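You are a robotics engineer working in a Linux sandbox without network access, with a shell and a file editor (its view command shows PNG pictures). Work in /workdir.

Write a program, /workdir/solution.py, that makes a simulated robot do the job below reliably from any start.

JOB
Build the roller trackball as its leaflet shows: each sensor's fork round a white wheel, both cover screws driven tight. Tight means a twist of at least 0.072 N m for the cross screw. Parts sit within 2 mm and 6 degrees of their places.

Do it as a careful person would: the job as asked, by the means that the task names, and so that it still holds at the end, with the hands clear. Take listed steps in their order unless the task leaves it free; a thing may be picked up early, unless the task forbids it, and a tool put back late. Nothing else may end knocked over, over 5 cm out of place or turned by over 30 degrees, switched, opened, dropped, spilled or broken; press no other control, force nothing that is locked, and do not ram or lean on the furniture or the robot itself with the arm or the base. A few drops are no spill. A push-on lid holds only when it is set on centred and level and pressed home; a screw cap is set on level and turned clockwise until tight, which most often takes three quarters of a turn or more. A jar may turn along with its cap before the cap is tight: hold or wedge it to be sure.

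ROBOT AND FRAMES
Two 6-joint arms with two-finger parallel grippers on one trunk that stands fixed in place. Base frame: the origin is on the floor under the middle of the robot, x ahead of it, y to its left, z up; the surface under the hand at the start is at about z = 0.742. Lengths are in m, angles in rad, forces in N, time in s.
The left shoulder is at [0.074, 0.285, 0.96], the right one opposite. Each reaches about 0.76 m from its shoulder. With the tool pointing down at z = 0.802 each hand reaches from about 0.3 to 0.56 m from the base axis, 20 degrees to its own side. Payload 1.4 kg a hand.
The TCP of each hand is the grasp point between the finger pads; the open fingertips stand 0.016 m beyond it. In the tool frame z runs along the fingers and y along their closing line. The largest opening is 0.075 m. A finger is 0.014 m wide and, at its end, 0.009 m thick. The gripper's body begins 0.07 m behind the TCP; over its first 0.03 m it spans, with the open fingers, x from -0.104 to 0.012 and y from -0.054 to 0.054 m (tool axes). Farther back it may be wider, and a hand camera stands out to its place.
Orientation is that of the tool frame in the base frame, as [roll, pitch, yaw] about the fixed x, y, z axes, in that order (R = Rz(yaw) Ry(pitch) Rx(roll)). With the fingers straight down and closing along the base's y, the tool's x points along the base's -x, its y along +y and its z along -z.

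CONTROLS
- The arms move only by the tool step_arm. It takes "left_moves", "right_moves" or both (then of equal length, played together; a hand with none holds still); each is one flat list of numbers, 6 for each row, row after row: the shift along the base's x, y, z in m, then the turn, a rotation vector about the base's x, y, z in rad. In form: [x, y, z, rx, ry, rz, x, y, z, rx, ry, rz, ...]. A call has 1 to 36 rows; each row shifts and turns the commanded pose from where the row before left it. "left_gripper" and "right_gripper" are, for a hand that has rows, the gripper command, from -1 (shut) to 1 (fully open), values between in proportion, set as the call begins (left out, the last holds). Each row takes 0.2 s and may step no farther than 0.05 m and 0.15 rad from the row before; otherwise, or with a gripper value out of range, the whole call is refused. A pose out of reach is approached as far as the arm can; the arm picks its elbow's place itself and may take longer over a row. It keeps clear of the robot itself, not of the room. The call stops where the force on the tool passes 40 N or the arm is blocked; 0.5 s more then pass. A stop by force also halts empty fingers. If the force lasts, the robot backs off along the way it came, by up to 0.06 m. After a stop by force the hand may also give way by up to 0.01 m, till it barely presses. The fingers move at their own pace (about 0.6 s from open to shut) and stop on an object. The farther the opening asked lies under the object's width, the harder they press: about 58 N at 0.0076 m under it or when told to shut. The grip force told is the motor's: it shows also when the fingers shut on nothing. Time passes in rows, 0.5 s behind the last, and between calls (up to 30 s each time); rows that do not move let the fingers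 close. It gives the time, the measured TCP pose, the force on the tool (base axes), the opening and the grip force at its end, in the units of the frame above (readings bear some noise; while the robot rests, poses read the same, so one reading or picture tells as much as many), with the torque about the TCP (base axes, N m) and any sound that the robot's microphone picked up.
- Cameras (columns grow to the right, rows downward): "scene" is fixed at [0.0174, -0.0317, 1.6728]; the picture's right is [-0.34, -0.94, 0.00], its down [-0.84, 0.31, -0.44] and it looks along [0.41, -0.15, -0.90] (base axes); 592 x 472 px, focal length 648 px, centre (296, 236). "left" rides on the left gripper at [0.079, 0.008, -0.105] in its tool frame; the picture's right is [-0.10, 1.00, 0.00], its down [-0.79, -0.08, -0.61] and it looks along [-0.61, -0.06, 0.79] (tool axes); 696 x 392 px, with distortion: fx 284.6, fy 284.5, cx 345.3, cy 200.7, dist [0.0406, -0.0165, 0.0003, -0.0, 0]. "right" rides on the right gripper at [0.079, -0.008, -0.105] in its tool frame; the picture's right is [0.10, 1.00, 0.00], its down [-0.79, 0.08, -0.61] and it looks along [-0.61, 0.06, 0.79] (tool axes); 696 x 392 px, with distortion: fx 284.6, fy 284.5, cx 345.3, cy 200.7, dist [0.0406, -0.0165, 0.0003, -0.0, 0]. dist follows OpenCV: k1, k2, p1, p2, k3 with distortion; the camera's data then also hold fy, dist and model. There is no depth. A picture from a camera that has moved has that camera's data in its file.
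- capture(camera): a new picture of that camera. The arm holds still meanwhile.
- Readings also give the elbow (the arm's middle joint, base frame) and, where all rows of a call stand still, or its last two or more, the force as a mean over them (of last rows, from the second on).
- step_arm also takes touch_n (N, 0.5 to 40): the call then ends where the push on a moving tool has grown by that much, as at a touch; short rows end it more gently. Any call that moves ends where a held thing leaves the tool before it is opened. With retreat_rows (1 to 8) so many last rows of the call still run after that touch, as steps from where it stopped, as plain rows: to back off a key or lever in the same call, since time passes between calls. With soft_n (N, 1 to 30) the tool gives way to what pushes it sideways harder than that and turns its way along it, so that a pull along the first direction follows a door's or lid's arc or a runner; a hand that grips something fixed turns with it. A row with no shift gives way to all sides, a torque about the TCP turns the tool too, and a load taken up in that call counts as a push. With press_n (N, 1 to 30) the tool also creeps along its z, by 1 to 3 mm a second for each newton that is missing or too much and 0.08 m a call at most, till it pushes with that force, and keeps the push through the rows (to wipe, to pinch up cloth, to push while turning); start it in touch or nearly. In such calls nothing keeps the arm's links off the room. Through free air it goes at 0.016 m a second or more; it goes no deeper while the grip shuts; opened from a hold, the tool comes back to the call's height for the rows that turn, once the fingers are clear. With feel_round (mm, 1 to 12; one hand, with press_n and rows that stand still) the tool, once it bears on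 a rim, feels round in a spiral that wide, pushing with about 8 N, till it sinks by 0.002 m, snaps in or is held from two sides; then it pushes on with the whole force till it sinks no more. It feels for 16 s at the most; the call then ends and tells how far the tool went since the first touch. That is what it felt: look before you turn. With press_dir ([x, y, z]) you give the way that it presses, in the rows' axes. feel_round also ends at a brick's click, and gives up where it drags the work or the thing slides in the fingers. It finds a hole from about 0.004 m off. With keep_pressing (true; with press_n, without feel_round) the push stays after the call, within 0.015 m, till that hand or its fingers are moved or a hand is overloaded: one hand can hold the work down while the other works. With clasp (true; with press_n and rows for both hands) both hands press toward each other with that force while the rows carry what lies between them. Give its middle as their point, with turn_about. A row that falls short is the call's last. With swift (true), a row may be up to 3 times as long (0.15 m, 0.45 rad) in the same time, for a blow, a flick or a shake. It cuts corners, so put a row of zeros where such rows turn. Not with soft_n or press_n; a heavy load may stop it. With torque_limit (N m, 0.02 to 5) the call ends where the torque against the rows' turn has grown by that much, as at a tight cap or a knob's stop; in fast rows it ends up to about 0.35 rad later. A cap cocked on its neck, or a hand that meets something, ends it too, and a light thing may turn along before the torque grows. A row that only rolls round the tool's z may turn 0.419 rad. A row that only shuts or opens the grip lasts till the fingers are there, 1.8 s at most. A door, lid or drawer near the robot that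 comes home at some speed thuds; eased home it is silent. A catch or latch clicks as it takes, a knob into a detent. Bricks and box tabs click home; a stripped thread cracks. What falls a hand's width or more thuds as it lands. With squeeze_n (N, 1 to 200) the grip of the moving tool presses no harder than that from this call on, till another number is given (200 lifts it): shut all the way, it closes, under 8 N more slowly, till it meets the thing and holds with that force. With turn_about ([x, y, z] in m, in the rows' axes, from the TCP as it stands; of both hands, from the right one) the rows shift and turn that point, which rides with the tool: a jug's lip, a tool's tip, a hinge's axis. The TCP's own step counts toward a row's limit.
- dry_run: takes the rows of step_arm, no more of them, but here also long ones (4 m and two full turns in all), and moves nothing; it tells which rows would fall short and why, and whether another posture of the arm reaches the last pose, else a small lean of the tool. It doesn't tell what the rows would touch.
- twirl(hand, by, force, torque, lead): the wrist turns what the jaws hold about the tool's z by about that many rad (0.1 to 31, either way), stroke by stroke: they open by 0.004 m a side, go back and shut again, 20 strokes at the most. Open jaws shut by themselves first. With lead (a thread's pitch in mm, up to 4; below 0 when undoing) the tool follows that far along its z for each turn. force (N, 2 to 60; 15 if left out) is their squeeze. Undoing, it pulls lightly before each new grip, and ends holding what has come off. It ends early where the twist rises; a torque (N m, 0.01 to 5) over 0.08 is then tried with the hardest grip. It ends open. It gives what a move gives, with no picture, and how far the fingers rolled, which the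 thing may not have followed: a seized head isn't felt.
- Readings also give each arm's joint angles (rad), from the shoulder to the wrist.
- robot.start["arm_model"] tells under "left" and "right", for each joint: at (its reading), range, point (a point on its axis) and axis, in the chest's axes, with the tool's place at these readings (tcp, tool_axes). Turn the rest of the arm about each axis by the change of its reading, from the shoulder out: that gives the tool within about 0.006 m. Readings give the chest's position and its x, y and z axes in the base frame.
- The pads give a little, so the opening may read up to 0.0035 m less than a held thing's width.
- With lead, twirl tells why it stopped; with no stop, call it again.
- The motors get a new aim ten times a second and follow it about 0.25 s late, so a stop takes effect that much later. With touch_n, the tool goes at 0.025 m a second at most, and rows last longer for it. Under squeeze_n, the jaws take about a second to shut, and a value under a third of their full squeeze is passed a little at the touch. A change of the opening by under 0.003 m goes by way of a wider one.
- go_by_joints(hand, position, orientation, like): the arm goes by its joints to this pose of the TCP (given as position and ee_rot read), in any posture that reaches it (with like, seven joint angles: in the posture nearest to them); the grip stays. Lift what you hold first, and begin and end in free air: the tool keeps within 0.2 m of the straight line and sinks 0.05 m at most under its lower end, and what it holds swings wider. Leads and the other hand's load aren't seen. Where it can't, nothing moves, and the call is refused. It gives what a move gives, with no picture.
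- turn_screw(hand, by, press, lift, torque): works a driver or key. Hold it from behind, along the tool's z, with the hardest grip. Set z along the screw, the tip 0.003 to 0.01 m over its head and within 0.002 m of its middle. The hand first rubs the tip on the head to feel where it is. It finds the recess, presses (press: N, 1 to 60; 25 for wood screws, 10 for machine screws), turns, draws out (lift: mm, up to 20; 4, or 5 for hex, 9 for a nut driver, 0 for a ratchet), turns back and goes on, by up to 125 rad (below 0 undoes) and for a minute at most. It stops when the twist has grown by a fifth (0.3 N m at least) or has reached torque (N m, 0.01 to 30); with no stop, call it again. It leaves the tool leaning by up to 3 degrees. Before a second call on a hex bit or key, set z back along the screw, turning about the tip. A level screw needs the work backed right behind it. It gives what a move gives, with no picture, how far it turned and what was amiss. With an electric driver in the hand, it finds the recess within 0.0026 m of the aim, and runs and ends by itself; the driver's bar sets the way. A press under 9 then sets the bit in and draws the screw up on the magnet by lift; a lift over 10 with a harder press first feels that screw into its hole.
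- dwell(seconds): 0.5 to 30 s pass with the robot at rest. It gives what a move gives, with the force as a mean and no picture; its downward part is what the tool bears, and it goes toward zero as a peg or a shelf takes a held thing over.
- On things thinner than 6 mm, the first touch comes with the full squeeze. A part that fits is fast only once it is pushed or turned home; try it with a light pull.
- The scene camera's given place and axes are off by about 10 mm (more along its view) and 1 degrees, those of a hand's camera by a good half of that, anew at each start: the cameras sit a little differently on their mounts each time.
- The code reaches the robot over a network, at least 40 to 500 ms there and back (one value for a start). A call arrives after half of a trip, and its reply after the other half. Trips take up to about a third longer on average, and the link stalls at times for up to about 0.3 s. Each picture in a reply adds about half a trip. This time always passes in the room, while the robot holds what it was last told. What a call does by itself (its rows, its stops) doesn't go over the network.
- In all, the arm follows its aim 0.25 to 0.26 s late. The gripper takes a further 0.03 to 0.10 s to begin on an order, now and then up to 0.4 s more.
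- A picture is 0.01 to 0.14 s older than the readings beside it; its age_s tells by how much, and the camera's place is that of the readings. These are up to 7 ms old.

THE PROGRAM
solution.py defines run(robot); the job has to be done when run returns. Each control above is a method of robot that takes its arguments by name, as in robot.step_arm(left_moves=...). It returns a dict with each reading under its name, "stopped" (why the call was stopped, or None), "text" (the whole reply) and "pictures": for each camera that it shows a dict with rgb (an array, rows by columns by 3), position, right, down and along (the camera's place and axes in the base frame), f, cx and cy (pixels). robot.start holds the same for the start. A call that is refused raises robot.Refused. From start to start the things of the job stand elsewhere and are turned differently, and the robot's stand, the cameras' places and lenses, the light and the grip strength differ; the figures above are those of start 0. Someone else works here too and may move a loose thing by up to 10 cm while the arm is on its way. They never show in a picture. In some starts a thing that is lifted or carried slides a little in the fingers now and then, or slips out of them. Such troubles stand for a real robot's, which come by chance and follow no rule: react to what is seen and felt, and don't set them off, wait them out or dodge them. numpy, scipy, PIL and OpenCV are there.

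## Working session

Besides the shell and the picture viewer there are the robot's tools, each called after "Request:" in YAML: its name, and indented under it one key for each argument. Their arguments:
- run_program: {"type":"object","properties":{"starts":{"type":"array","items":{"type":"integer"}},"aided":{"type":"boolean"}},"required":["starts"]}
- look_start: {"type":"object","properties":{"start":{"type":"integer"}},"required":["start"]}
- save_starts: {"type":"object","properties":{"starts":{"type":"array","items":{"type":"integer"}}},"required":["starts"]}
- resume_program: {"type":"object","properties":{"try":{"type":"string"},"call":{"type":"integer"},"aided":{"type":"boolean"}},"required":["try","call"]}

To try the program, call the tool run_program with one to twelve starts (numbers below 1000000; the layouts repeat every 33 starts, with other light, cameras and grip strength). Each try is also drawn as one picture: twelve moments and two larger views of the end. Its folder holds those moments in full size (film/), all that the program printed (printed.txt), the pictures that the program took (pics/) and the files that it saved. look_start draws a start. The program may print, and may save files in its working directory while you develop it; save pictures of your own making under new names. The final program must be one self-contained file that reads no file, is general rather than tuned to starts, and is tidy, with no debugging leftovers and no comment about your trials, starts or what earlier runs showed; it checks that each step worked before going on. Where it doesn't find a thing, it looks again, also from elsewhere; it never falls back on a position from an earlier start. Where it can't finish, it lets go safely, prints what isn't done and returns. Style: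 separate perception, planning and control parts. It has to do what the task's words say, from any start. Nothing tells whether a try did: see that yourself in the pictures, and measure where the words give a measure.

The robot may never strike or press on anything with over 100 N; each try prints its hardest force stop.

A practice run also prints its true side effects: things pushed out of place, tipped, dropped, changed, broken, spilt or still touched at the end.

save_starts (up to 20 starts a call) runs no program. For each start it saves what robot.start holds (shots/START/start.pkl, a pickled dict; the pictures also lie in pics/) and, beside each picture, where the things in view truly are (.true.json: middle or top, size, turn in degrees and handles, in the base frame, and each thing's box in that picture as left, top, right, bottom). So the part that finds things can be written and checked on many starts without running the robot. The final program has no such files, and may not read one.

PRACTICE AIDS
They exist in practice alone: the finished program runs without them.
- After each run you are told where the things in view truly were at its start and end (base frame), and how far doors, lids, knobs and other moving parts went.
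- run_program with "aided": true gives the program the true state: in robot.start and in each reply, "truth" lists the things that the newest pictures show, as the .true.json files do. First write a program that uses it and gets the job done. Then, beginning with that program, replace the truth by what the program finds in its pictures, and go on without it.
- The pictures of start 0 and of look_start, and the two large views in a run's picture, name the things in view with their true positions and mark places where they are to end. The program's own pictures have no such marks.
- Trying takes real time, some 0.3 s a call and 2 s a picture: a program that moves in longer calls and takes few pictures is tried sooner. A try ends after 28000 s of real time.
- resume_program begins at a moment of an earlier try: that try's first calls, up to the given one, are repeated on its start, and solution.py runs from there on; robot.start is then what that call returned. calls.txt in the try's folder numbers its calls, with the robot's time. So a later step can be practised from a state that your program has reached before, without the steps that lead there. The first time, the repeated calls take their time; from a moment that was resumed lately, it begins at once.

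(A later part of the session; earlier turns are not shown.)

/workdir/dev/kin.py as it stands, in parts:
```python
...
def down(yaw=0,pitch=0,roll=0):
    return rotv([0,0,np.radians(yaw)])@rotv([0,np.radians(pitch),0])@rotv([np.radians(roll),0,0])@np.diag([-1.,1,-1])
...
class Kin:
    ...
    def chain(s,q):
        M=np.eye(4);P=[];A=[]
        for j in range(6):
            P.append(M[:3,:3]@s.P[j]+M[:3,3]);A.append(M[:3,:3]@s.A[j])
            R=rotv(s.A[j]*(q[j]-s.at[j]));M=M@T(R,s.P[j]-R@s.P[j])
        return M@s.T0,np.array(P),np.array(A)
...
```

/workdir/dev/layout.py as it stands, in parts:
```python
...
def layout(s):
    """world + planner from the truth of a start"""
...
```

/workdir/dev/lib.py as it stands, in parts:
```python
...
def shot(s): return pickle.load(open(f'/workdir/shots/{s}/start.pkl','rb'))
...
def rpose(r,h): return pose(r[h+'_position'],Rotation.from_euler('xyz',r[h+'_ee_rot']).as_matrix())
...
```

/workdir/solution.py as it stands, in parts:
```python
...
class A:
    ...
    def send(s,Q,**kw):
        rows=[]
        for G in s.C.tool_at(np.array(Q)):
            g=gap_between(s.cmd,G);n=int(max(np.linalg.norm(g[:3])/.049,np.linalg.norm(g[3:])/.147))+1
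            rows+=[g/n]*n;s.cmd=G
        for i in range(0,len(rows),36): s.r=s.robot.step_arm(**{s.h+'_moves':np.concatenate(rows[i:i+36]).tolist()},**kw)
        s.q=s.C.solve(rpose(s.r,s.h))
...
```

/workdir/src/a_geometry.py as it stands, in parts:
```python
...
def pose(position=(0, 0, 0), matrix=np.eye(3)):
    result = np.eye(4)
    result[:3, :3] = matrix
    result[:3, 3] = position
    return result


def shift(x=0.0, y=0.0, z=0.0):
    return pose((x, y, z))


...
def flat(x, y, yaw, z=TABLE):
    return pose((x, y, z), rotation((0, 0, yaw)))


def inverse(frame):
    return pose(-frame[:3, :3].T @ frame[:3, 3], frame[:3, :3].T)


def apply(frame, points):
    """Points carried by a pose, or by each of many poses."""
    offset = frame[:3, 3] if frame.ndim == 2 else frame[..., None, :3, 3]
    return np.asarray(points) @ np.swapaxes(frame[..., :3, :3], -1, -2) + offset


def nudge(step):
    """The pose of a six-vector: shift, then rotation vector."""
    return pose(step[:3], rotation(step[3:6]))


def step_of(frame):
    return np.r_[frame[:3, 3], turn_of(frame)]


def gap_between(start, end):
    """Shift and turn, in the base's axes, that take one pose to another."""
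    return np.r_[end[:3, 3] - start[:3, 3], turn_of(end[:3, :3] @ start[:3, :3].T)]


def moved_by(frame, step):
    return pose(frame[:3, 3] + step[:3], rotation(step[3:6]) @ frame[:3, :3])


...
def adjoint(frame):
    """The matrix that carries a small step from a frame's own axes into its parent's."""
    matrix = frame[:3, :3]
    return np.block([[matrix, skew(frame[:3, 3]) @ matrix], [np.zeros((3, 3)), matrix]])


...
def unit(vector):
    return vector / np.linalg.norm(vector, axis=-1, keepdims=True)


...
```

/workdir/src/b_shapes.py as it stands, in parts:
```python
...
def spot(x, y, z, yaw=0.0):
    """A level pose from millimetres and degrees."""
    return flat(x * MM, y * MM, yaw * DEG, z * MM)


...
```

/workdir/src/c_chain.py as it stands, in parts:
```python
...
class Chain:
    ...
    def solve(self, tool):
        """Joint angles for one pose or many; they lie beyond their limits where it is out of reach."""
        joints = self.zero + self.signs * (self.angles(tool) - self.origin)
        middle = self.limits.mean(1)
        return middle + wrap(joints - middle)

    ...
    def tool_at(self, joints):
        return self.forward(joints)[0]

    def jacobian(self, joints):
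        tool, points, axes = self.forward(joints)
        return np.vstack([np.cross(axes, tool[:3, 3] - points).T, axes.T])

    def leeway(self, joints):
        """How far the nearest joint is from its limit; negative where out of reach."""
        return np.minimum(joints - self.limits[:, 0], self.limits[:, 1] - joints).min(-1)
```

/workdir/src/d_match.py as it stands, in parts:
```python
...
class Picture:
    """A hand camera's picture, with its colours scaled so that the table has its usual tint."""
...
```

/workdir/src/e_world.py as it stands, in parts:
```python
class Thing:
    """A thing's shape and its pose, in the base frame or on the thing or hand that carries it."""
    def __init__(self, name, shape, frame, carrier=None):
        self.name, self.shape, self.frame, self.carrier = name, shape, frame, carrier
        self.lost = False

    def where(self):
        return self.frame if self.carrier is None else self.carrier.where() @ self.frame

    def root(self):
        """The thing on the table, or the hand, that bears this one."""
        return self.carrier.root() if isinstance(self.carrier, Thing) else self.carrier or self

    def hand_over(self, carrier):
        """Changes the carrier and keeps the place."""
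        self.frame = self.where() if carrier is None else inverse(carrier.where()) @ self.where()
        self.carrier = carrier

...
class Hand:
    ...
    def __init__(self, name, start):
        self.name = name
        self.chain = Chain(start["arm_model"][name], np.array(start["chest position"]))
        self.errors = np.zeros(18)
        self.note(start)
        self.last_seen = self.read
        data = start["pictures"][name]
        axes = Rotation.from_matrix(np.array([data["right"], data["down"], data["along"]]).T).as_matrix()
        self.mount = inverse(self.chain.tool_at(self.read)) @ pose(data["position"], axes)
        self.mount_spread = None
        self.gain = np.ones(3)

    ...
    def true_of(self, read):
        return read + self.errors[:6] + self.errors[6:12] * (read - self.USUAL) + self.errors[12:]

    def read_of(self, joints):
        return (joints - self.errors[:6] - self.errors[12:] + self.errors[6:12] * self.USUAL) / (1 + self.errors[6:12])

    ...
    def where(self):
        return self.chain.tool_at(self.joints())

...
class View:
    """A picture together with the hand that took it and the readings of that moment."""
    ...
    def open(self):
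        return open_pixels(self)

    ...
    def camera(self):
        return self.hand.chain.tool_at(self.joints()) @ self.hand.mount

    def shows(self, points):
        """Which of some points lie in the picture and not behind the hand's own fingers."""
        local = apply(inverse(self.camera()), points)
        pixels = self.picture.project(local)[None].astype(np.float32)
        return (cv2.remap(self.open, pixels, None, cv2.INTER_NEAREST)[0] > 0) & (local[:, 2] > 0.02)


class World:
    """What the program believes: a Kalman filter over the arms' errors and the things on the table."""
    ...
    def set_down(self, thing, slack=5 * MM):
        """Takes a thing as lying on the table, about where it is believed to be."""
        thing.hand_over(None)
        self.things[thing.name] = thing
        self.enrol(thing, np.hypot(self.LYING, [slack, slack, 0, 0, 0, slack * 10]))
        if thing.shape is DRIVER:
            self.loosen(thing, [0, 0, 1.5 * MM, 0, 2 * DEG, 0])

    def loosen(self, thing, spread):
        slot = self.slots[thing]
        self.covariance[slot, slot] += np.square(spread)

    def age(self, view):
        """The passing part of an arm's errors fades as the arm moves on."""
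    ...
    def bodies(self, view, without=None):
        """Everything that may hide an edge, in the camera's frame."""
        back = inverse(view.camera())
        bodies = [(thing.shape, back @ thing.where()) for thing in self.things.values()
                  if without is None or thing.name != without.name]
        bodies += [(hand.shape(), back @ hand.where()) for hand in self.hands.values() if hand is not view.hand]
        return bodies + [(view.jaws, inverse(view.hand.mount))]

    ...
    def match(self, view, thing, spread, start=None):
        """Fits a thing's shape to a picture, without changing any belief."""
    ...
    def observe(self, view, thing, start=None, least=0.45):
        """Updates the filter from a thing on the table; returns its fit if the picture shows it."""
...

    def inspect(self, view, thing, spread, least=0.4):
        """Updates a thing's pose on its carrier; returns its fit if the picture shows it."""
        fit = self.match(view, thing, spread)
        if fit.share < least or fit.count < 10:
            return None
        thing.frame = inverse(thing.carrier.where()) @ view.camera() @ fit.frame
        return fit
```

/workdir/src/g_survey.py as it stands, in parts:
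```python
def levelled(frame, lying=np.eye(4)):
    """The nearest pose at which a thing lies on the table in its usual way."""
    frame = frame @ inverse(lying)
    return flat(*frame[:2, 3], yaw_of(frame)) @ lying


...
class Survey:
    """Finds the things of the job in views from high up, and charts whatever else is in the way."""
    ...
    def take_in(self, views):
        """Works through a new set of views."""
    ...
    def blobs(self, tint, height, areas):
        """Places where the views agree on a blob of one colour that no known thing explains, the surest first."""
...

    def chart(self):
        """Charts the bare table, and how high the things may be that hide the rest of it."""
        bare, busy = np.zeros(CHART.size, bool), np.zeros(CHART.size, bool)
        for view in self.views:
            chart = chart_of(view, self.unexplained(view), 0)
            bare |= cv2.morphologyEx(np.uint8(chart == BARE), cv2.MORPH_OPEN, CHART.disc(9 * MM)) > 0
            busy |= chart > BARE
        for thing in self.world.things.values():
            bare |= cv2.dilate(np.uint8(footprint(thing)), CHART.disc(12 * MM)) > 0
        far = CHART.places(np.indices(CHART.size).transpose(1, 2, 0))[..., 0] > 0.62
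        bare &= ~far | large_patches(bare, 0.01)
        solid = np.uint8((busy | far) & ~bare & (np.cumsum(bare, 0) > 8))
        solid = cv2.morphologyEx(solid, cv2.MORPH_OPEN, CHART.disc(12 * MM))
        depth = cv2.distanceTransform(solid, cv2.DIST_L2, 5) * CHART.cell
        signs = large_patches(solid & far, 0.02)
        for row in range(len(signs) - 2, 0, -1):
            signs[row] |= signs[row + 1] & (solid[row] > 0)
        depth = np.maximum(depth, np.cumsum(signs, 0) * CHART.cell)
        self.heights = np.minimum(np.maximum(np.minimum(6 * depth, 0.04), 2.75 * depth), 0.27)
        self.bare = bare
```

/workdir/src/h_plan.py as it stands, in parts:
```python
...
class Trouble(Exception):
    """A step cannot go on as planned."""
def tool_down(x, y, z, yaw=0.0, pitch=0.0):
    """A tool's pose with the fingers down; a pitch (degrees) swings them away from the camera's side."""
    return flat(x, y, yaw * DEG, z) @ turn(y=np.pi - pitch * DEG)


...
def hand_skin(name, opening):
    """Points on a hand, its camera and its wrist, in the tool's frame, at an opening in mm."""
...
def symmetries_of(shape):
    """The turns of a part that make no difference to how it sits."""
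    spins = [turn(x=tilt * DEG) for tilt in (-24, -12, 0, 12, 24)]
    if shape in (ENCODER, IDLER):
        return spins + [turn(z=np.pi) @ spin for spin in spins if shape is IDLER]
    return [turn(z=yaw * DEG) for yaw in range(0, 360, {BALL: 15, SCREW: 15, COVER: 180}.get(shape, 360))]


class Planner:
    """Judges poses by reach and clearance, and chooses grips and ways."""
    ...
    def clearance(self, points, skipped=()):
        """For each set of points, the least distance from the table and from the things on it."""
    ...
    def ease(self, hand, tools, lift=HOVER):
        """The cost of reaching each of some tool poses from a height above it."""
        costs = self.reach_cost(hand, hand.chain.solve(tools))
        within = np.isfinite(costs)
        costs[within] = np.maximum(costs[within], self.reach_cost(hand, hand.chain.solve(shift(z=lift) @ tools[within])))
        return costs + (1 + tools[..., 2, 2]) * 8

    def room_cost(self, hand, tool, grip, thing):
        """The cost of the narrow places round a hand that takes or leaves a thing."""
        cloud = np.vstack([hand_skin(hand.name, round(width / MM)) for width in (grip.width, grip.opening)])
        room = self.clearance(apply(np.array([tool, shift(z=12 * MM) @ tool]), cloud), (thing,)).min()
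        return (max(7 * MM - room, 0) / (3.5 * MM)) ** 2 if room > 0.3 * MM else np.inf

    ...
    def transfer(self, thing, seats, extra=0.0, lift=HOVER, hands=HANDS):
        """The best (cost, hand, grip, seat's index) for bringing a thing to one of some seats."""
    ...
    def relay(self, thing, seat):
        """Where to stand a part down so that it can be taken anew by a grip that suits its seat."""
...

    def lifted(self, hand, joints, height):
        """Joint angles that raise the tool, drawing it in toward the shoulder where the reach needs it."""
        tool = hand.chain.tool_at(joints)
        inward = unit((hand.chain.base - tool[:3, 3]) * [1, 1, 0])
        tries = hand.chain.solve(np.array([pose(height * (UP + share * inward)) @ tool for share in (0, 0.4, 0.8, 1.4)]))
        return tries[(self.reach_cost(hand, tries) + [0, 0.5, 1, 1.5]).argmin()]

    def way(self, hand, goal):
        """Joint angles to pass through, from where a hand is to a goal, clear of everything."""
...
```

View /workdir/tmp/a.png

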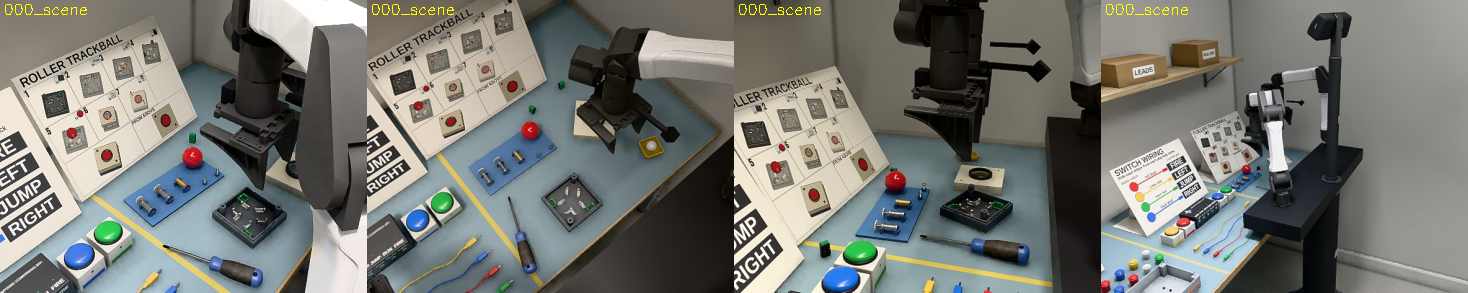

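```bash
cd /workdir
python - <<'E'
p='/workdir/src/h_plan.py';s=open(p).read()
s=s.replace("        return (max(7 * MM - room, 0) / (3.5 * MM)) ** 2 if room > 0.3 * MM else np.inf","        return (max(7 * MM - room, 0) / (3.5 * MM)) ** 2 + 8 * (room < 0.3 * MM) if room > -1.2 * MM else np.inf")
s=s.replace('''    def lifted(self''','''    def vantage(self, place):
        """The hand, and its pose, for a close look at a place."""
        sights = [(x, z, yaw, pitch) for x in (0, 35, 70) for z in (60, 95, 130) for yaw in range(0, 360, 30)
                  for pitch in (-10, 10, 30)]
        tools = np.array([tool_down(*place, yaw, pitch) @ spot(-x, 0, -z) for x, z, yaw, pitch in sights])
        options = [(cost + z / 25 + x / 70 + 0.5 * (hand.name == "left"), hand, tool) for hand in self.world.hands.values()
                   for cost, tool, (x, z, _, _) in zip(self.ease(hand, tools, 0), tools, sights) if cost < np.inf]
        for _, hand, tool in sorted(options, key=lambda option: option[0]):
            if self.clearance(apply(tool, hand_skin(hand.name, 75))) > 0.9 * self.ROOM:
                return hand, tool
        raise Trouble("a place is out of sight")

    def lifted(self''')
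open(p,'w').write(s)
p='/workdir/src/e_world.py';s=open(p).read()
s=s.replace("        self.lost = False\n","        self.lost, self.grip = False, None\n")
s=s.replace('''    def inspect(self, view, thing, spread, least=0.4):
        """Updates a thing's pose on its carrier; returns its fit if the picture shows it."""
        fit = self.match(view, thing, spread)''','''    def inspect(self, view, thing, spread, least=0.4):
        """Updates a thing's pose on its carrier; returns its fit if the picture shows it."""
        fit = self.match(view, thing, spread)''')
open(p,'w').write(s)
p='/workdir/src/g_survey.py';s=open(p).read()
s=s.replace('''    def chart(self):''','''    def identify(self, view, shape, place, lyings=(np.eye(4),)):
        """The best fit of a small shape near a place, over its yaws and its ways of lying."""
        trials = [Thing("unknown", shape, flat(*place[:2], yaw * DEG) @ lying)
                  for lying in lyings for yaw in range(0, 360, 360 if shape is BALL else 20)]
        spread = np.diag(np.square([5 * MM, 5 * MM, 4 * MM if shape is BALL else 1 * MM, 1 * DEG, 1 * DEG, 10 * DEG]))
        return max((self.world.match(view, trial, spread) for trial in trials), key=lambda fit: fit.share * np.sqrt(fit.count))

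    def chart(self):''')
open(p,'w').write(s)
E
cat > src/i_arm.py <<'E'
# ======================================================================================
# Control
# ======================================================================================

def eased(count):
    """Shares of a way, from just after its start to its end, that begin and end gently."""
    return (1 - np.cos(np.pi * np.arange(1, count + 1) / count)) / 2


class Arm:
    """Moves one soft arm: it leads each joint by its friction, and learns that friction as it goes."""

    STIFFNESS = np.array([80, 80, 80, 10, 10, 10])
    BANDS = np.array([8, 27, 16, 13.5, 13.5, 13.5]) * 1e-3
    SCATTER = np.array([1.5, 2.5, 2.5, 2.0, 2.0, 2.0]) * 1e-3

    def __init__(self, robot, world, name):
        self.robot, self.world, self.name = robot, world, name
        self.hand, self.chain = world.hands[name], world.hands[name].chain
        self.command = self.chain.tool_at(self.hand.read)
        self.adrift = False
        self.friction = np.c_[[0, -3e-3, -3e-3, 0, 0, 0], self.BANDS]
        self.friction_spread = np.array([np.diag([3e-3, 0.2 * band]) ** 2 for band in self.BANDS])

    def call(self, control, **arguments):
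        """Runs one of the robot's controls and takes in its readings."""
        reply = getattr(self.robot, control)(**arguments)
        for hand in self.world.hands.values():
            hand.note(reply)
        return reply

    def let_drift(self):
        """Notes that the robot has moved the commanded pose by itself."""
        self.command, self.adrift = self.chain.tool_at(self.hand.read), True

    def send(self, commands, **options):
        """Commands a row of joint readings, as steps of the tool."""
        rows = []
        for goal in self.chain.tool_at(np.array(commands)):
            gap = gap_between(self.command, goal)
            count = int(max(np.linalg.norm(gap[:3]) / 0.049, np.linalg.norm(gap[3:]) / 0.147)) + 1
            rows += [gap / count] * count
            self.command = goal
        for first in range(0, len(rows), 36):
            reply = self.call("step_arm", **{self.name + "_moves": np.concatenate(rows[first:first + 36]).tolist()}, **options)
            reason = reply["stopped"] or next((key for key in reply if "out of reach" in key), None)
            if reason:
                self.let_drift()
                raise Trouble(reason)

    def follow(self, path, push=0.0, opening=None):
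        """Takes the joints along a path of true angles, pushes down at its end, and leaves them slack."""
        start = at = self.hand.read
        centre, band = self.friction.T
        ways, commands = np.zeros(6), []
        for read in self.hand.read_of(np.array(path)):
            moving = np.abs(read - at) > 4e-4
            ways, at = np.where(moving, np.sign(read - at), ways), np.where(moving, read, at)
            commands.append(at + centre + ways * band)
        last = commands[-1]
        if push:
            load = -push * self.chain.jacobian(path[-1])[2] / self.STIFFNESS
            commands += [last + load / 2, last + load]
        commands += [commands[-1]] * 2 + [at + centre]
        self.send(np.clip(commands, *self.chain.limits.T), **self.jaws(opening))
        if not push and not self.adrift:
            self.learn(ways, last - self.hand.read, np.abs(self.hand.read - start) > 2e-3)

    def learn(self, ways, leads, moved):
        for joint in np.flatnonzero(moved):
            slope = np.array([1, ways[joint]])
            spread = self.friction_spread[joint] + np.diag([0.4e-3, 0.3e-3]) ** 2
            gain = spread @ slope / (slope @ spread @ slope + self.SCATTER[joint] ** 2)
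            self.friction[joint] += gain * np.clip(leads[joint] - slope @ self.friction[joint], -8e-3, 8e-3)
            self.friction_spread[joint] = spread - np.outer(gain, slope @ spread)

    def jaws(self, opening):
        return {} if opening is None else {self.name + "_gripper": float(np.clip(opening / 0.0375 - 1, -1, 1))}

    def set_jaws(self, opening, **options):
        self.send([self.chain.solve(self.command)] * 2, **self.jaws(opening), **options)

    def swing(self, stations, opening=None):
        """Moves by the joints through some stations."""
        stations = np.array([self.hand.joints(), *stations])
        places = self.chain.tool_at(stations)[:, :3, 3]
        rows = np.maximum(np.linalg.norm(np.diff(places, axis=0), axis=1) / 0.026,
                          np.abs(np.diff(stations, axis=0)).max(1) / 0.085) + 0.1
        marks = np.r_[0, np.cumsum(rows)]
        shares = eased(int(marks[-1]) + 3) * marks[-1]
        self.follow(np.array([np.interp(shares, marks, column) for column in stations.T]).T, opening=opening)

    def line(self, goals, pace, start=None):
        """Joint angles along straight lines through some poses of the tool."""
        poses = [self.hand.where() if start is None else start]
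        for goal in goals:
            gap = gap_between(poses[-1], goal)
            count = int(max(np.linalg.norm(gap[:3]) / pace, np.linalg.norm(gap[3:]) / (8 * pace))) + 2
            poses += [moved_by(poses[-1], gap * share) for share in eased(count)]
        path = self.chain.solve(np.array(poses[1:]))
        if self.chain.leeway(self.hand.read_of(path)).min() < -0.02:
            raise Trouble(f"the {self.name} hand cannot reach that far")
        return list(path)

    def slide(self, *goals, pace=6 * MM, push=0.0):
        self.follow(self.line(goals, pace), push)

    def rise(self, height, pace=6 * MM):
        self.slide(shift(z=height) @ self.hand.where(), pace=pace)

    def resync(self):
        """Makes the commanded pose known again; the hand has to be in free air."""
        tool = self.chain.tool_at(self.hand.read)
        self.call("go_by_joints", hand=self.name, position=tool[:3, 3].tolist(),
                  orientation=Rotation.from_matrix(tool[:3, :3]).as_euler("xyz").tolist())
        self.command, self.adrift = tool, False
        self.set_jaws(None)

    def misfit(self, goal, point, size):
        """The weighted error at a point of the tool, and how each joint changes it."""
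        tool, weights = self.hand.where(), np.array([1, 1, 1, 0.6 * size, 0.6 * size, size])
        slopes = adjoint(pose(-tool[:3, :3] @ point)) @ self.chain.jacobian(self.hand.joints())
        return weights * gap_between(tool @ pose(point), goal @ pose(point)), weights[:, None] * slopes

    def trim(self, goal, point, size, tolerance, landing=False):
        """Works off a small error with as few joints as will do; for a landing the shoulder is left to finish it."""
        for _ in range(6):
            error, slopes = self.misfit(goal, point, size)
            if landing:
                aside = np.eye(6) - np.outer(unit(slopes[:, 1]), unit(slopes[:, 1]))
                error, slopes = aside @ error, aside @ slopes
            if np.linalg.norm(error) < tolerance:
                return
            steps = [np.linalg.lstsq(slopes * used, error, rcond=1e-3)[0]
                     for used in itertools.product((0, 1), (0,) if landing else (0, 1), *[(0, 1)] * 4) if any(used)]
            scatter = (0.6 * self.SCATTER * np.linalg.norm(slopes, axis=0)) ** 2
            step = min(steps, key=lambda step: np.sum((error - slopes @ step) ** 2) + scatter @ (np.abs(step) > 1e-9)
                       + (8 * MM) ** 2 * step @ step)
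            self.follow([self.hand.joints() + step])

    def poised(self, goal, height):
        """The pose from which the shoulder alone brings the tool down by a height to a goal."""
        joints = self.chain.solve(goal)
        joints[1] += height / self.chain.jacobian(joints)[2, 1]
        return self.chain.tool_at(joints)

    def land(self, goal, point, depth, push):
        """Lowers the tool by the shoulder alone to the height of a goal, then straight on by a depth."""
        error, slopes = self.misfit(goal, point, 0)
        path = [self.hand.joints() + np.eye(6)[1] * share * error[2] / slopes[2, 1] for share in eased(5)]
        rim = self.chain.tool_at(path[-1])
        self.follow(path + [path[-1]] + self.line([shift(z=-depth) @ rim], 1.5 * MM, rim), push)

    def view(self):
        return View(self.hand, Picture(self.robot.capture(camera=self.name)["pictures"][self.name], self.hand.gain))


E
cat > src/j_handle.py <<'E'
class Missing(Trouble):
    """A thing is not where it was believed to be."""

    def __init__(self, thing):
        super().__init__(f"the {thing.name} is not where it was expected")
        thing.lost = True


class Handler:
    """The skills that the steps of the job are made of: looking, taking, fitting and laying down."""

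    OUTLOOKS = dict(right=[(0.25, -0.34, 0.97, 0, -14), (0.33, -0.34, 0.97, 0, 0), (0.41, -0.34, 0.97, 0, 17),
                           (0.41, -0.13, 0.97, 0, 17), (0.33, -0.13, 0.96, 0, 0), (0.25, -0.13, 0.97, 0, -14)],
                    left=[(0.25, 0.12, 0.97, 0, -14), (0.33, 0.12, 0.96, 0, 0), (0.41, 0.12, 0.97, 0, 17)])
    PARKS = dict(left=tool_down(0.25, 0.42, 0.98, 20), right=tool_down(0.25, -0.45, 0.98, -20))
    IN_JAWS = np.array([1.0 * MM, 0.2 * MM, 0.6 * MM, 0.6 * DEG, 2 * DEG, 0.6 * DEG])
    IN_SEAT = np.array([1.2 * MM, 1.2 * MM, 1.0 * MM, 1.5 * DEG, 1.5 * DEG, 2 * DEG])

    def __init__(self, robot):
        self.world = World(robot.start)
        self.things = self.world.things
        self.survey = Survey(self.world)
        self.planner = Planner(self.world, self.survey)
        self.arms = {name: Arm(robot, self.world, name) for name in HANDS}

    def held_by(self, arm):
        return next((thing for thing in self.things.values() if thing.carrier is arm.hand), None)

    def travel(self, arm, goal, opening=None):
        """Takes a hand to a pose by a clear way."""
        if arm.adrift:
            arm.swing([self.planner.lifted(arm.hand, arm.hand.joints(), 0.05)])
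            arm.resync()
        arm.swing(self.planner.way(arm.hand, arm.chain.solve(goal)), opening)

    def park(self, arm):
        if np.linalg.norm(gap_between(arm.hand.where(), self.PARKS[arm.name])[:3]) > 0.04:
            self.travel(arm, self.PARKS[arm.name], None if self.held_by(arm) else 0.075)

    def use(self, hand):
        """The arm of a hand, once the other arm is out of its way."""
        self.park(next(arm for arm in self.arms.values() if arm.hand is not hand))
        return self.arms[hand.name]

    def look_around(self):
        """Surveys the table with both hand cameras; returns the names of the large things not seen."""
        views = []
        for name, outlooks in self.OUTLOOKS.items():
            arm = self.use(self.world.hands[name])
            for outlook in outlooks:
                goal = arm.chain.tool_at(arm.hand.true_of(arm.chain.solve(tool_down(*outlook))))
                self.travel(arm, goal, None if self.held_by(arm) else 0.075)
                views.append(arm.view())
        return self.survey.take_in(views)

    def look(self, arm, wanted=None):
        """Takes a picture and learns from the things on the table that it shows; one of them has to show."""
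        view = arm.view()
        self.world.age(view)
        lying = [thing for thing in self.things.values() if thing.carrier is None and not thing.lost]
        for thing in sorted(lying, key=lambda thing: thing is wanted):
            if thing is wanted:
                if not self.world.observe(view, thing, least=0.4):
                    raise Missing(thing)
            elif thing in self.survey.wanted and view.shows(apply(thing.where(), thing.shape.points)).mean() > 0.45:
                self.world.observe(view, thing, least=0.6)
        return view

    def locate(self, arm, thing):
        """Looks at a thing that lies on the table or on another thing."""
        view = self.look(arm, thing.root())
        if thing.carrier and not self.world.inspect(view, thing, self.IN_SEAT):
            raise Missing(thing)

    def check_held(self, view, thing, scale=1.0):
        """Measures how a thing sits in the jaws."""
        back = adjoint(inverse(thing.frame) @ spot(0, 0, 11))
        if not self.world.inspect(view, thing, back @ np.diag((scale * self.IN_JAWS) ** 2) @ back.T):
            raise Trouble(f"the {thing.name} does not sit in the hand as expected")

    def take(self, hand, thing, grip, squeeze=25, lift=Planner.HOVER):
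        """Picks a thing up, and checks that it is in the hand."""
        arm = self.use(hand)
        if thing.carrier is None:
            self.world.loosen(thing, [1 * MM, 1 * MM, 0, 0, 0, 0.5 * DEG])
        self.travel(arm, shift(z=Planner.HOVER) @ thing.where() @ grip.frame, grip.opening)
        self.locate(arm, thing)
        arm.slide(shift(z=14 * MM) @ thing.where() @ grip.frame, thing.where() @ grip.frame)
        self.locate(arm, thing)
        arm.trim(thing.where() @ grip.frame, np.array([0, 0, 11 * MM]), 20 * MM, 0.7 * MM)
        base = thing.root()
        arm.set_jaws(0, squeeze_n=squeeze)
        if not -4.5 * MM < hand.opening - grip.width < 2 * MM:
            arm.set_jaws(grip.opening)
            arm.rise(Planner.HOVER)
            raise Trouble(f"the jaws did not close on the {thing.name} as expected")
        # The jaws centre and square what they close on.
        offset = step_of(inverse(hand.where()) @ thing.where() @ grip.frame) * [1, 0, 1, 0, 1, thing.shape in (COVER, HOUSING)]
        thing.carrier, thing.frame, thing.grip = hand, nudge(offset) @ inverse(grip.frame), grip
        if base is not thing:
            self.world.loosen(base, [1 * MM, 1 * MM, 0, 0, 0, 0.5 * DEG])
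        arm.slide(shift(z=8 * MM) @ hand.where(), shift(z=lift) @ hand.where())
        self.check_held(arm.view(), thing)

    def release(self, arm, thing, carrier):
        """Opens the jaws and lifts the hand off a thing."""
        arm.set_jaws(thing.grip.opening)
        if carrier is None:
            thing.frame, thing.carrier = levelled(thing.where(), LYING_DRIVER if thing.shape is DRIVER else np.eye(4)), None
            self.world.set_down(thing, 2 * MM)
        else:
            thing.hand_over(carrier)
        arm.slide(shift(z=14 * MM) @ arm.hand.where(), shift(z=Planner.HOVER) @ arm.hand.where())

    def lay_down(self, thing, place):
        """Sets a held thing down on the table, and looks where it has come to lie."""
        arm = self.use(thing.carrier)
        self.travel(arm, shift(z=0.05 if thing.shape is HOUSING else Planner.HOVER) @ place @ inverse(thing.frame))
        self.check_held(self.look(arm), thing)
        goal = place @ inverse(thing.frame)
        arm.slide(shift(z=4 * MM) @ goal)
        arm.slide(shift(z=-1 * MM) @ goal, pace=1.5 * MM, push=1.0)
        self.release(arm, thing, None)
        self.locate(arm, thing)

    def insert(self, thing, seat, entry, lift, push):
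        """Lowers a held part into its seat in the housing; it meets the seat's rim at a height over it."""
        arm, housing = self.use(thing.carrier), self.things["housing"]
        size = np.ptp(thing.shape.corners, axis=0)[:2].max() / 2

        def goal(height):
            return shift(z=height) @ housing.where() @ seat @ inverse(thing.frame)

        def above_seat():
            return (inverse(housing.where() @ seat) @ thing.where())[2, 3]

        self.travel(arm, goal(lift))
        self.check_held(self.look(arm, housing), thing)
        for attempt in range(5):
            tip = apply(thing.frame, [0, 0, thing.shape.corners[:, 2].min()])
            aside = spot(*(0.7 * min(attempt, 1) * np.array([np.cos(2.1 * attempt), np.sin(2.1 * attempt)])), 0)
            arm.slide(*[goal(entry + 8 * MM)][:attempt == 0], arm.poised(aside @ goal(entry), 3.5 * MM))
            self.check_held(self.look(arm, housing), thing, 0.5)
            arm.trim(aside @ goal(entry), tip, size, 0.25 * MM, landing=True)
            depth = min(entry + 0.5 * MM, 3.5 * MM)
            arm.land(aside @ goal(entry), tip, depth, 1.0)
            self.world.loosen(housing, [0.7 * MM, 0.7 * MM, 0, 0, 0, 0.5 * DEG])
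            if above_seat() < entry - 1.0 * MM:
                arm.slide(shift(z=-above_seat() - 1 * MM) @ arm.hand.where(), pace=2 * MM, push=push)
                self.check_held(self.look(arm), thing)
                if above_seat() < 1.2 * MM:
                    return self.release(arm, thing, housing)
            arm.rise(entry + 5 * MM - above_seat())
            self.check_held(self.look(arm, housing), thing, 2)
        arm.rise(lift - above_seat())
        raise Trouble(f"the {thing.name} does not go into its seat")


E
cat > src/k_job.py <<'E'
class Job(Handler):
    """The steps of the leaflet."""

    # For each kind of part: the height over its seat at which it meets the rim, and the height it comes from.
    ENTRIES = {ENCODER: (3.2 * MM, 0.03), IDLER: (3.2 * MM, 0.03), SENSOR: (10.4 * MM, 0.035), BALL: (1.5 * MM, 0.04),
               COVER: (3.2 * MM, 0.055), SCREW: (6 * MM, 0.035)}

    def steps(self):
        return [("find the parts", self.find_parts),
                ("place the housing", self.place_housing),
                ("fit the first encoder roller", lambda: self.fit_one_of("encoder roller", ENCODER_SEATS)),
                ("fit the second encoder roller", lambda: self.fit_one_of("encoder roller", ENCODER_SEATS)),
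                ("fit the idler roller", lambda: self.fit_one_of("idler roller", [IDLER_SEAT])),
                ("fit the first sensor", lambda: self.fit_one_of("sensor", SENSOR_SEATS)),
                ("fit the second sensor", lambda: self.fit_one_of("sensor", SENSOR_SEATS)),
                ("set the ball in", lambda: self.fit_one_of("ball", [BALL_SEAT])),
                ("put the cover on", lambda: self.fit_one_of("cover", [COVER_SEAT]))]

    def named(self, kind):
        return [thing for name, thing in self.things.items() if name.startswith(kind)]

    def find_parts(self):
        unseen = self.look_around()
        if unseen:
            raise Trouble("cannot see the " + " and the ".join(unseen))
        rest = self.things["rest"]
        rest.shape = REST
        for name, shape, frame in zip(("encoder roller 1", "encoder roller 2", "idler roller", "screw 1", "screw 2"),
                                      (ENCODER, ENCODER, IDLER, SCREW, SCREW), ROLLER_RESTS + SCREW_RESTS):
            self.things.setdefault(name, Thing(name, shape, frame, rest))
        self.survey.chart()
        self.find_small(["ball"], BALL, self.survey.blobs(RED, 0.03, (1100, 3200)))
        self.find_small(["sensor 1", "sensor 2"], SENSOR, self.survey.blobs(GREEN, 0.022, (50, 800)))
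        self.survey.chart()

    def find_small(self, names, shape, places):
        """Takes a close look at some places until the named things are found."""
        names = [name for name in names if name not in self.things]
        for place in places[:7]:
            if not names:
                return
            if any(np.linalg.norm((thing.where()[:3, 3] - place)[:2]) < 15 * MM for thing in self.things.values()):
                continue
            try:
                hand, tool = self.planner.vantage(place)
            except Trouble:
                continue
            arm = self.use(hand)
            self.travel(arm, tool, 0.075)
            view = self.look(arm)
            fit = self.survey.identify(view, shape, place, [shift(z=0.03 * (shape is BALL))])
            if fit.share > 0.55:
                frame = view.camera() @ fit.frame
                thing = Thing(names.pop(0), shape, pose(frame[:3, 3]) if shape is BALL else levelled(frame))
                self.world.set_down(thing)
                self.world.observe(view, thing)
        if names:
            raise Trouble("cannot find the " + " and the ".join(names))

    def place_housing(self):
        """Turns and shifts the housing, where that brings its seats within easier reach."""
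        housing = self.things["housing"]
        groups = [(self.named("encoder roller"), ENCODER_SEATS), (self.named("idler roller"), [IDLER_SEAT]),
                  (self.named("sensor"), SENSOR_SEATS)]
        for _ in range(3):
            poses, costs = self.planner.stations(housing, groups)
            cost, hand, grip, index = self.planner.transfer(housing, poses, costs, 0.05)
            if cost + 5 > costs[0]:
                return
            self.take(hand, housing, grip, 200, 0.05)
            self.lay_down(housing, poses[index])
            if costs[index] < costs.min() + 5:
                return

    def fit_one_of(self, kind, seats):
        """Brings one of the loose parts of a kind to one of the empty seats."""
        housing = self.things["housing"]
        parts = [part for part in self.named(kind) if part.carrier is not housing]
        seats = [seat for seat in seats if not any(
            part.carrier is housing and np.linalg.norm((part.frame - seat)[:3, 3]) < 8 * MM for part in self.named(kind))]
        entry, lift = self.ENTRIES[parts[0].shape]
        turns = np.array(symmetries_of(parts[0].shape))

        def plan(part, seat):
            return self.planner.transfer(part, housing.where() @ seat @ turns, lift=lift)

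        costs = np.array([[min(plan(part, seat)[0], 30) for seat in seats] for part in parts])
        order = min(itertools.permutations(range(len(seats))), key=lambda order: costs[range(len(parts)), order].sum())
        first = min(range(len(parts)), key=lambda k: (not isinstance(parts[k].carrier, Hand), costs[k, order[k]]))
        part, seat = parts[first], seats[order[first]]
        if part.shape is SENSOR and costs[first, order[first]] > 9:
            self.regrip(part, housing.where() @ seat)
        if not isinstance(part.carrier, Hand):
            _, hand, grip, _ = self.feasible(plan(part, seat), part)
            self.take(hand, part, grip, 200 if part.shape is COVER else 25)
        self.insert(part, seat @ turns[self.feasible(plan(part, seat), part)[3]], entry, lift, 4.0)
        self.locate(self.arms[self.nearest_hand(part)], part)

    def nearest_hand(self, thing):
        return min(HANDS, key=lambda name: np.linalg.norm((self.world.hands[name].where() - thing.where())[:3, 3]))

    @staticmethod
    def feasible(plan, thing):
        if not np.isfinite(plan[0]):
            raise Trouble(f"there is no room or reach to move the {thing.name}")
        return plan

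    def regrip(self, part, seat):
        """Stands a part down where it can be taken by a grip that suits its seat."""
        poses, onward = self.planner.relay(part, seat)
        _, hand, grip, index = self.feasible(self.planner.transfer(part, poses, onward), part)
        if part.carrier is not hand:
            self.take(hand, part, grip)
        self.lay_down(part, poses[index])


E
cat > dev/trailer.py <<'E'


# ---- development only ----
import sys as _sys
_sys.path.insert(0, "/workdir/dev")
import harness as _harness
def run(robot):
    _harness.run(globals(), robot, **_DEV)
E
cat > dev/harness.py <<'E'
"""Dev wrapper: logs replies and fits, checkpoints each step, resumes from a checkpoint."""
import pickle,time,traceback,io,numpy as np,os
def dump(g,obj,f):
    shapes={id(v):k for k,v in g.items() if isinstance(v,g['Shape'])}
    class P(pickle.Pickler):
        def persistent_id(s,o):
            if isinstance(o,g['Shape']) and id(o) in shapes: return 'g:'+shapes[id(o)]
            if isinstance(o,type) and g.get(o.__name__) is o and o.__module__==g['Shape'].__module__: return 'g:'+o.__name__
            if isinstance(o,Tap): return 'robot'
            if isinstance(o,g['View']): return 'none'
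    P(f,protocol=4).dump(obj)
def load(g,f,robot=None):
    class U(pickle.Unpickler):
        def persistent_load(s,k): return robot if k=='robot' else None if k=='none' else g[k[2:]]
    return U(f).load()
class Tap:
    def __init__(s,robot,calls=0): s.robot=robot;s.start=robot.start;s.Refused=robot.Refused;s.calls=calls;s.log=[];s.pics=0;s.t=0
    def __getattr__(s,n):
        def f(**k):
            r=getattr(s.robot,n)(**k);s.calls+=1;s.t=r.get('time',s.t)
            if n=='capture': s.pics+=1
            s.log.append((s.calls,n,k,r))
            if n not in('capture','step_arm') or r.get('stopped'): say(f"#{s.calls} {n}: {r.get('stopped')} "+str({a:b for a,b in r.items() if not a.startswith(('left_','right_','chest')) and a not in('text','pictures','stopped','truth')})[:500])
            return r
        return f
OUT=[]
def say(*a): OUT.append(' '.join(map(str,a)));open('trace.txt','a').write(OUT[-1]+'\n')
def watch(g,tap,fits):
    np.set_printoptions(precision=1,suppress=True,linewidth=200);MM=1e-3;DEG=np.pi/180
    def six(v): return '['+' '.join(f'{x:.1f}' for x in v/np.array([MM]*3+[DEG]*3))+']'
    g['six']=six;g['say']=say
    W=g['World'];A=g['Arm'];H=g['Handler']
    def wrap(C,n,after,before=None):
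        o=getattr(C,n);o=getattr(o,'orig',o)
        def f(*a,**k):
            b=before(*a,**k) if before else None;r=o(*a,**k);after(r,b,*a,**k);return r
        f.orig=o;setattr(C,n,f)
    last={}
    def m(r,b,s,view,thing,spread,start=None):
        back=g['inverse'](view.camera());last.update(fit=r,guess=back@thing.where(),bodies=s.bodies(view,thing),up=back[:3,2],spread=spread)
    wrap(W,'match',m)
    def note(kind):
        def f(r,b,s,view,thing,*a,**k):
            F=last['fit'];c=getattr(view,'call',0)
            say(f"  #{c} {kind} {thing.name} {'ok' if r else 'FAIL'} {F.share:.2f} n{F.count:.0f} {six(g['step_of'](g['inverse'](last['guess'])@F.frame))}")
            fits.append(dict(call=c,name=thing.name,shape=thing.shape,frame=F.frame,guess=last['guess'],spread=last['spread'],up=last['up'],bodies=[(x if x is not view.jaws and len(x.pieces)!=5 else ('jaws',float(np.abs(x.pieces[0][0][:,1]).min()*2+.1)),y) for x,y in last['bodies']],gain=view.hand.gain,hand=view.hand.name))
        return f
    wrap(W,'observe',note('obs'));wrap(W,'inspect',note('ins'))
    wrap(A,'view',lambda r,b,s:setattr(r,'call',tap.calls))
    def fo(r,b,s,path,push=0.,opening=None):
        e=g['gap_between'](s.chain.tool_at(path[-1]),s.hand.where());say(f"  #{tap.calls} {s.name[0]} move{len(path)}{' push' if push else ''} err {six(e)} at {s.hand.where()[:3,3]/MM}")
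    wrap(A,'follow',fo)
    wrap(A,'set_jaws',lambda r,b,s,o,**k:say(f"  #{tap.calls} jaws {o} -> {s.hand.opening/MM:.1f} {tap.log[-1][3].get(s.name+'_finger_force')}N"))
    def rel(s,arm,thing,carrier): 
        if carrier is not None: say(f"  release {thing.name} at {six(g['step_of'](g['inverse'](carrier.where())@thing.where()))}")
    wrap(H,'release',lambda *a,**k:0,rel)
    wrap(H,'take',lambda *a,**k:0,lambda s,hand,thing,grip,*a,**k:say(f"  take {thing.name} {hand.name} tool z {(thing.where()@grip.frame)[:3,2].round(2).tolist()} x {(thing.where()@grip.frame)[:3,0].round(2).tolist()}"))
    wrap(g['Survey'],'identify',lambda r,b,s,view,shape,place,*a:say(f'  #{view.call} identify {place/MM} {r.share:.2f} n{r.count:.0f}'))
def run(g,robot,resume=None,stop=99,extra=None):
    t0=time.time();fits=[];first=0
    if resume:
        calls=int(os.path.basename(resume).split('_')[2][:-4]);first=int(os.path.basename(resume).split('_')[1])
        tap=Tap(robot,calls);job=load(g,open(resume,'rb'),tap);job.survey.views=[]
    else: tap=Tap(robot);job=g['Job'](tap)
    watch(g,tap,fits)
    try:
        for i,(name,step) in enumerate(job.steps()):
            if i<first: continue
            with open(f'ck_{i}_{tap.calls}.pkl','wb') as f: dump(g,job,f)
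            if i>=stop: break
            say(f'== {i} {name} (call {tap.calls}, t {tap.t:.0f}, real {time.time()-t0:.0f})')
            (job.attempt(name,step) if hasattr(job,'attempt') else step())
        if extra: exec(open(extra).read(),dict(g,job=job,tap=tap))
        print(f'reached the end: {tap.calls} calls, {tap.pics} pictures, t {tap.t:.0f}, real {time.time()-t0:.0f}')
    except Exception as e:
        say(traceback.format_exc());print('FAILED in',i,name,repr(e)[:200],'call',tap.calls)
    finally:
        with open('end.pkl','wb') as f: dump(g,job,f)
        with open('fits.pkl','wb') as f: dump(g,fits,f)
        import cv2
        for c,n,k,r in tap.log:
            for p in r.get('pictures',{}).values(): p['rgb']=cv2.imencode('.png',p['rgb'])[1] if p['rgb'].ndim==3 else p['rgb']
        pickle.dump(([{k:v for k,v in tap.start.items()}],tap.log),open('log.pkl','wb'))
E
cat > dev/build.sh <<'E'
#!/bin/bash
# usage: dev/build.sh 'dict(resume=...,stop=...)'   (no argument: dev build from the start)
cd /workdir; cat src/[a-y]_*.py dev/trailer.py > solution.py; echo "_DEV = ${1:-dict()}" >> solution.py; python -m py_compile solution.py && python -m pyflakes solution.py 2>/dev/null | grep -v "import" | head
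E
chmod +x dev/build.sh; dev/build.sh; python -c "import pyflakes" ; cat > tmp/t14.py <<'E'
import sys;sys.path.insert(0,'/workdir/dev')
from lib import *
import harness
# dry check of the first moves with an ideal robot and no pictures
class R:
    Refused=RuntimeError
    def __init__(s,st): s.start=st;s.P={h:rpose(st,h) for h in HANDS};s.w={h:.075 for h in HANDS}
    def step_arm(s,**k):
        for h in HANDS:
            for r in np.reshape(k.get(h+'_moves',[]),(-1,6)): s.P[h]=moved_by(s.P[h],r)
        r=dict(stopped=None,time=0)
        for h in HANDS: r.update({h+'_position':s.P[h][:3,3],h+'_ee_rot':Rotation.from_matrix(s.P[h][:3,:3]).as_euler('xyz'),h+'_width':s.w[h]})
        return r
    def capture(s,camera): return dict(pictures={camera:dict(s.start['pictures'][camera])})
for s in range(0,33,4):
    J=Job(R(shot(s)));J.survey.take_in=lambda v:[];J.look_around();print(s,end=' ')
with open('/tmp/x.pkl','wb') as f: del J.survey.take_in;[setattr(a,'robot',None) for a in J.arms.values()];harness.dump(globals(),J,f)
print(harness.load(globals(),open('/tmp/x.pkl','rb')).arms)
E
OMP_NUM_THREADS=1 python tmp/t14.py
```

```text
0 4 8 12 16 20 24 28 32 {'left': <lib.Arm object at 0x7f26cfbd97b0>, 'right': <lib.Arm object at 0x7f26cfbc09b0>}Traceback (most recent call last):
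  File "<string>", line 1, in <module>
    import pyflakes
ModuleNotFoundError: No module named 'pyflakes'
```

Request:
run_program:
  starts: [4,0]

```text
start 4: the program ran to its end; ended at 414 s after 190 calls; force stops 0; side effects: none; picture: runs/015_start4/film.png
truly, at the start (base frame, m): trackball housing middle [0.375, -0.088, 0.762], turned 4.0 degrees; encoder roller middle [0.512, 0.114, 0.76], turned -86.0 degrees; encoder roller middle [0.515, 0.063, 0.76], turned -86.0 degrees; brass idler roller middle [0.513, 0.012, 0.76], turned -86.0 degrees; optical fork sensor middle [0.269, -0.303, 0.756], turned 30.0 degrees; optical fork sensor middle [0.515, -0.226, 0.756], turned 1.0 degrees; red ball middle [0.554, -0.054, 0.775], turned 94.0 degrees; trackball cover middle [0.381, -0.235, 0.757], turned -92.0 degrees; cross screw middle [0.488, -0.037, 0.758], turned 94.0 degrees; cross screw middle [0.491, -0.078, 0.758], turned 94.0 degrees; red plug middle [0.303, 0.181, 0.748], turned -90.0 degrees; green plug middle [0.258, 0.181, 0.748], turned -90.0 degrees; blue plug middle [0.348, 0.181, 0.748], turned -90.0 degrees; white trackball middle [0.311, -0.368, 0.76], turned 123.0 degrees; yellow plug middle [0.393, 0.181, 0.748], turned -90.0 degrees; yellow parts tray middle [0.311, -0.368, 0.75], turned 123.0 degrees
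truly, at the end (base frame, m): trackball housing middle [0.375, -0.088, 0.762], turned 4.0 degrees; encoder roller middle [0.379, -0.064, 0.76], turned -87.0 degrees; encoder roller middle [0.352, -0.095, 0.76], turned -176.0 degrees; brass idler roller middle [0.393, -0.104, 0.76], turned -40.0 degrees; optical fork sensor middle [0.339, -0.117, 0.762], turned 95.0 degrees; optical fork sensor middle [0.399, -0.048, 0.762], turned 4.0 degrees; red ball middle [0.554, -0.054, 0.775], turned 94.0 degrees; trackball cover middle [0.381, -0.235, 0.757], turned -92.0 degrees; cross screw middle [0.488, -0.036, 0.758], turned 94.0 degrees; cross screw middle [0.491, -0.078, 0.758], turned 94.0 degrees; blue screwdriver middle [0.332, 0.034, 0.757], turned 12.0 degrees; roller rest middle [0.524, 0.023, 0.751], turned -86.0 degrees; white trackball middle [0.311, -0.368, 0.76], turned 123.0 degrees; yellow parts tray middle [0.311, -0.368, 0.75], turned 123.0 degrees; blue plug middle [0.348, 0.181, 0.748], turned -90.0 degrees; red plug middle [0.303, 0.181, 0.748], turned -90.0 degrees
FAILED in 6 fit the second sensor Missing('the sensor 2 is not where it was expected') call 190

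start 0: the program ran to its end; ended at 119 s after 35 calls; force stops 0; side effects: none; picture: runs/015_start0/film.png
truly, at the start (base frame, m): trackball housing middle [0.252, -0.121, 0.762], turned -170.0 degrees; encoder roller middle [0.455, 0.003, 0.76], turned -85.0 degrees; encoder roller middle [0.46, -0.048, 0.76], turned -85.0 degrees; brass idler roller middle [0.459, -0.099, 0.76], turned -85.0 degrees; optical fork sensor middle [0.405, -0.294, 0.756], turned -95.0 degrees; optical fork sensor middle [0.455, -0.341, 0.756], turned 134.0 degrees; red ball middle [0.501, -0.164, 0.775], turned 95.0 degrees; trackball cover middle [0.275, -0.279, 0.757], turned -102.0 degrees; cross screw middle [0.435, -0.148, 0.758], turned 95.0 degrees; cross screw middle [0.439, -0.19, 0.758], turned 95.0 degrees; blue screwdriver middle [0.285, -0.005, 0.757], turned -8.0 degrees; white trackball middle [0.348, -0.402, 0.76], turned 75.0 degrees; blue plug middle [0.298, 0.131, 0.748], turned -90.0 degrees; red plug middle [0.253, 0.131, 0.748], turned -90.0 degrees; yellow parts tray middle [0.348, -0.402, 0.75], turned 75.0 degrees; yellow plug middle [0.343, 0.131, 0.748], turned -90.0 degrees
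truly, at the end (base frame, m): trackball housing middle [0.262, -0.126, 0.762], turned -171.0 degrees; encoder roller middle [0.455, 0.003, 0.76], turned -85.0 degrees; encoder roller middle [0.46, -0.048, 0.76], turned -85.0 degrees; brass idler roller middle [0.459, -0.099, 0.76], turned -85.0 degrees; optical fork sensor middle [0.405, -0.294, 0.756], turned -95.0 degrees; red ball middle [0.501, -0.164, 0.775], turned 95.0 degrees; trackball cover middle [0.275, -0.279, 0.757], turned -102.0 degrees; cross screw middle [0.435, -0.148, 0.758], turned 95.0 degrees; cross screw middle [0.439, -0.19, 0.758], turned 95.0 degrees; blue screwdriver middle [0.285, -0.005, 0.757], turned -8.0 degrees; roller rest middle [0.47, -0.088, 0.751], turned -85.0 degrees; white trackball middle [0.348, -0.402, 0.76], turned 75.0 degrees; yellow parts tray middle [0.348, -0.402, 0.75], turned 75.0 degrees; blue plug middle [0.298, 0.131, 0.748], turned -90.0 degrees; yellow plug middle [0.343, 0.131, 0.748], turned -90.0 degrees; red plug middle [0.253, 0.131, 0.748], turned -90.0 degrees
FAILED in 1 place the housing Trouble('stopped in row 15 (right hand): the held thing left the tool; the commanded pose is now the measured one') call 35
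```

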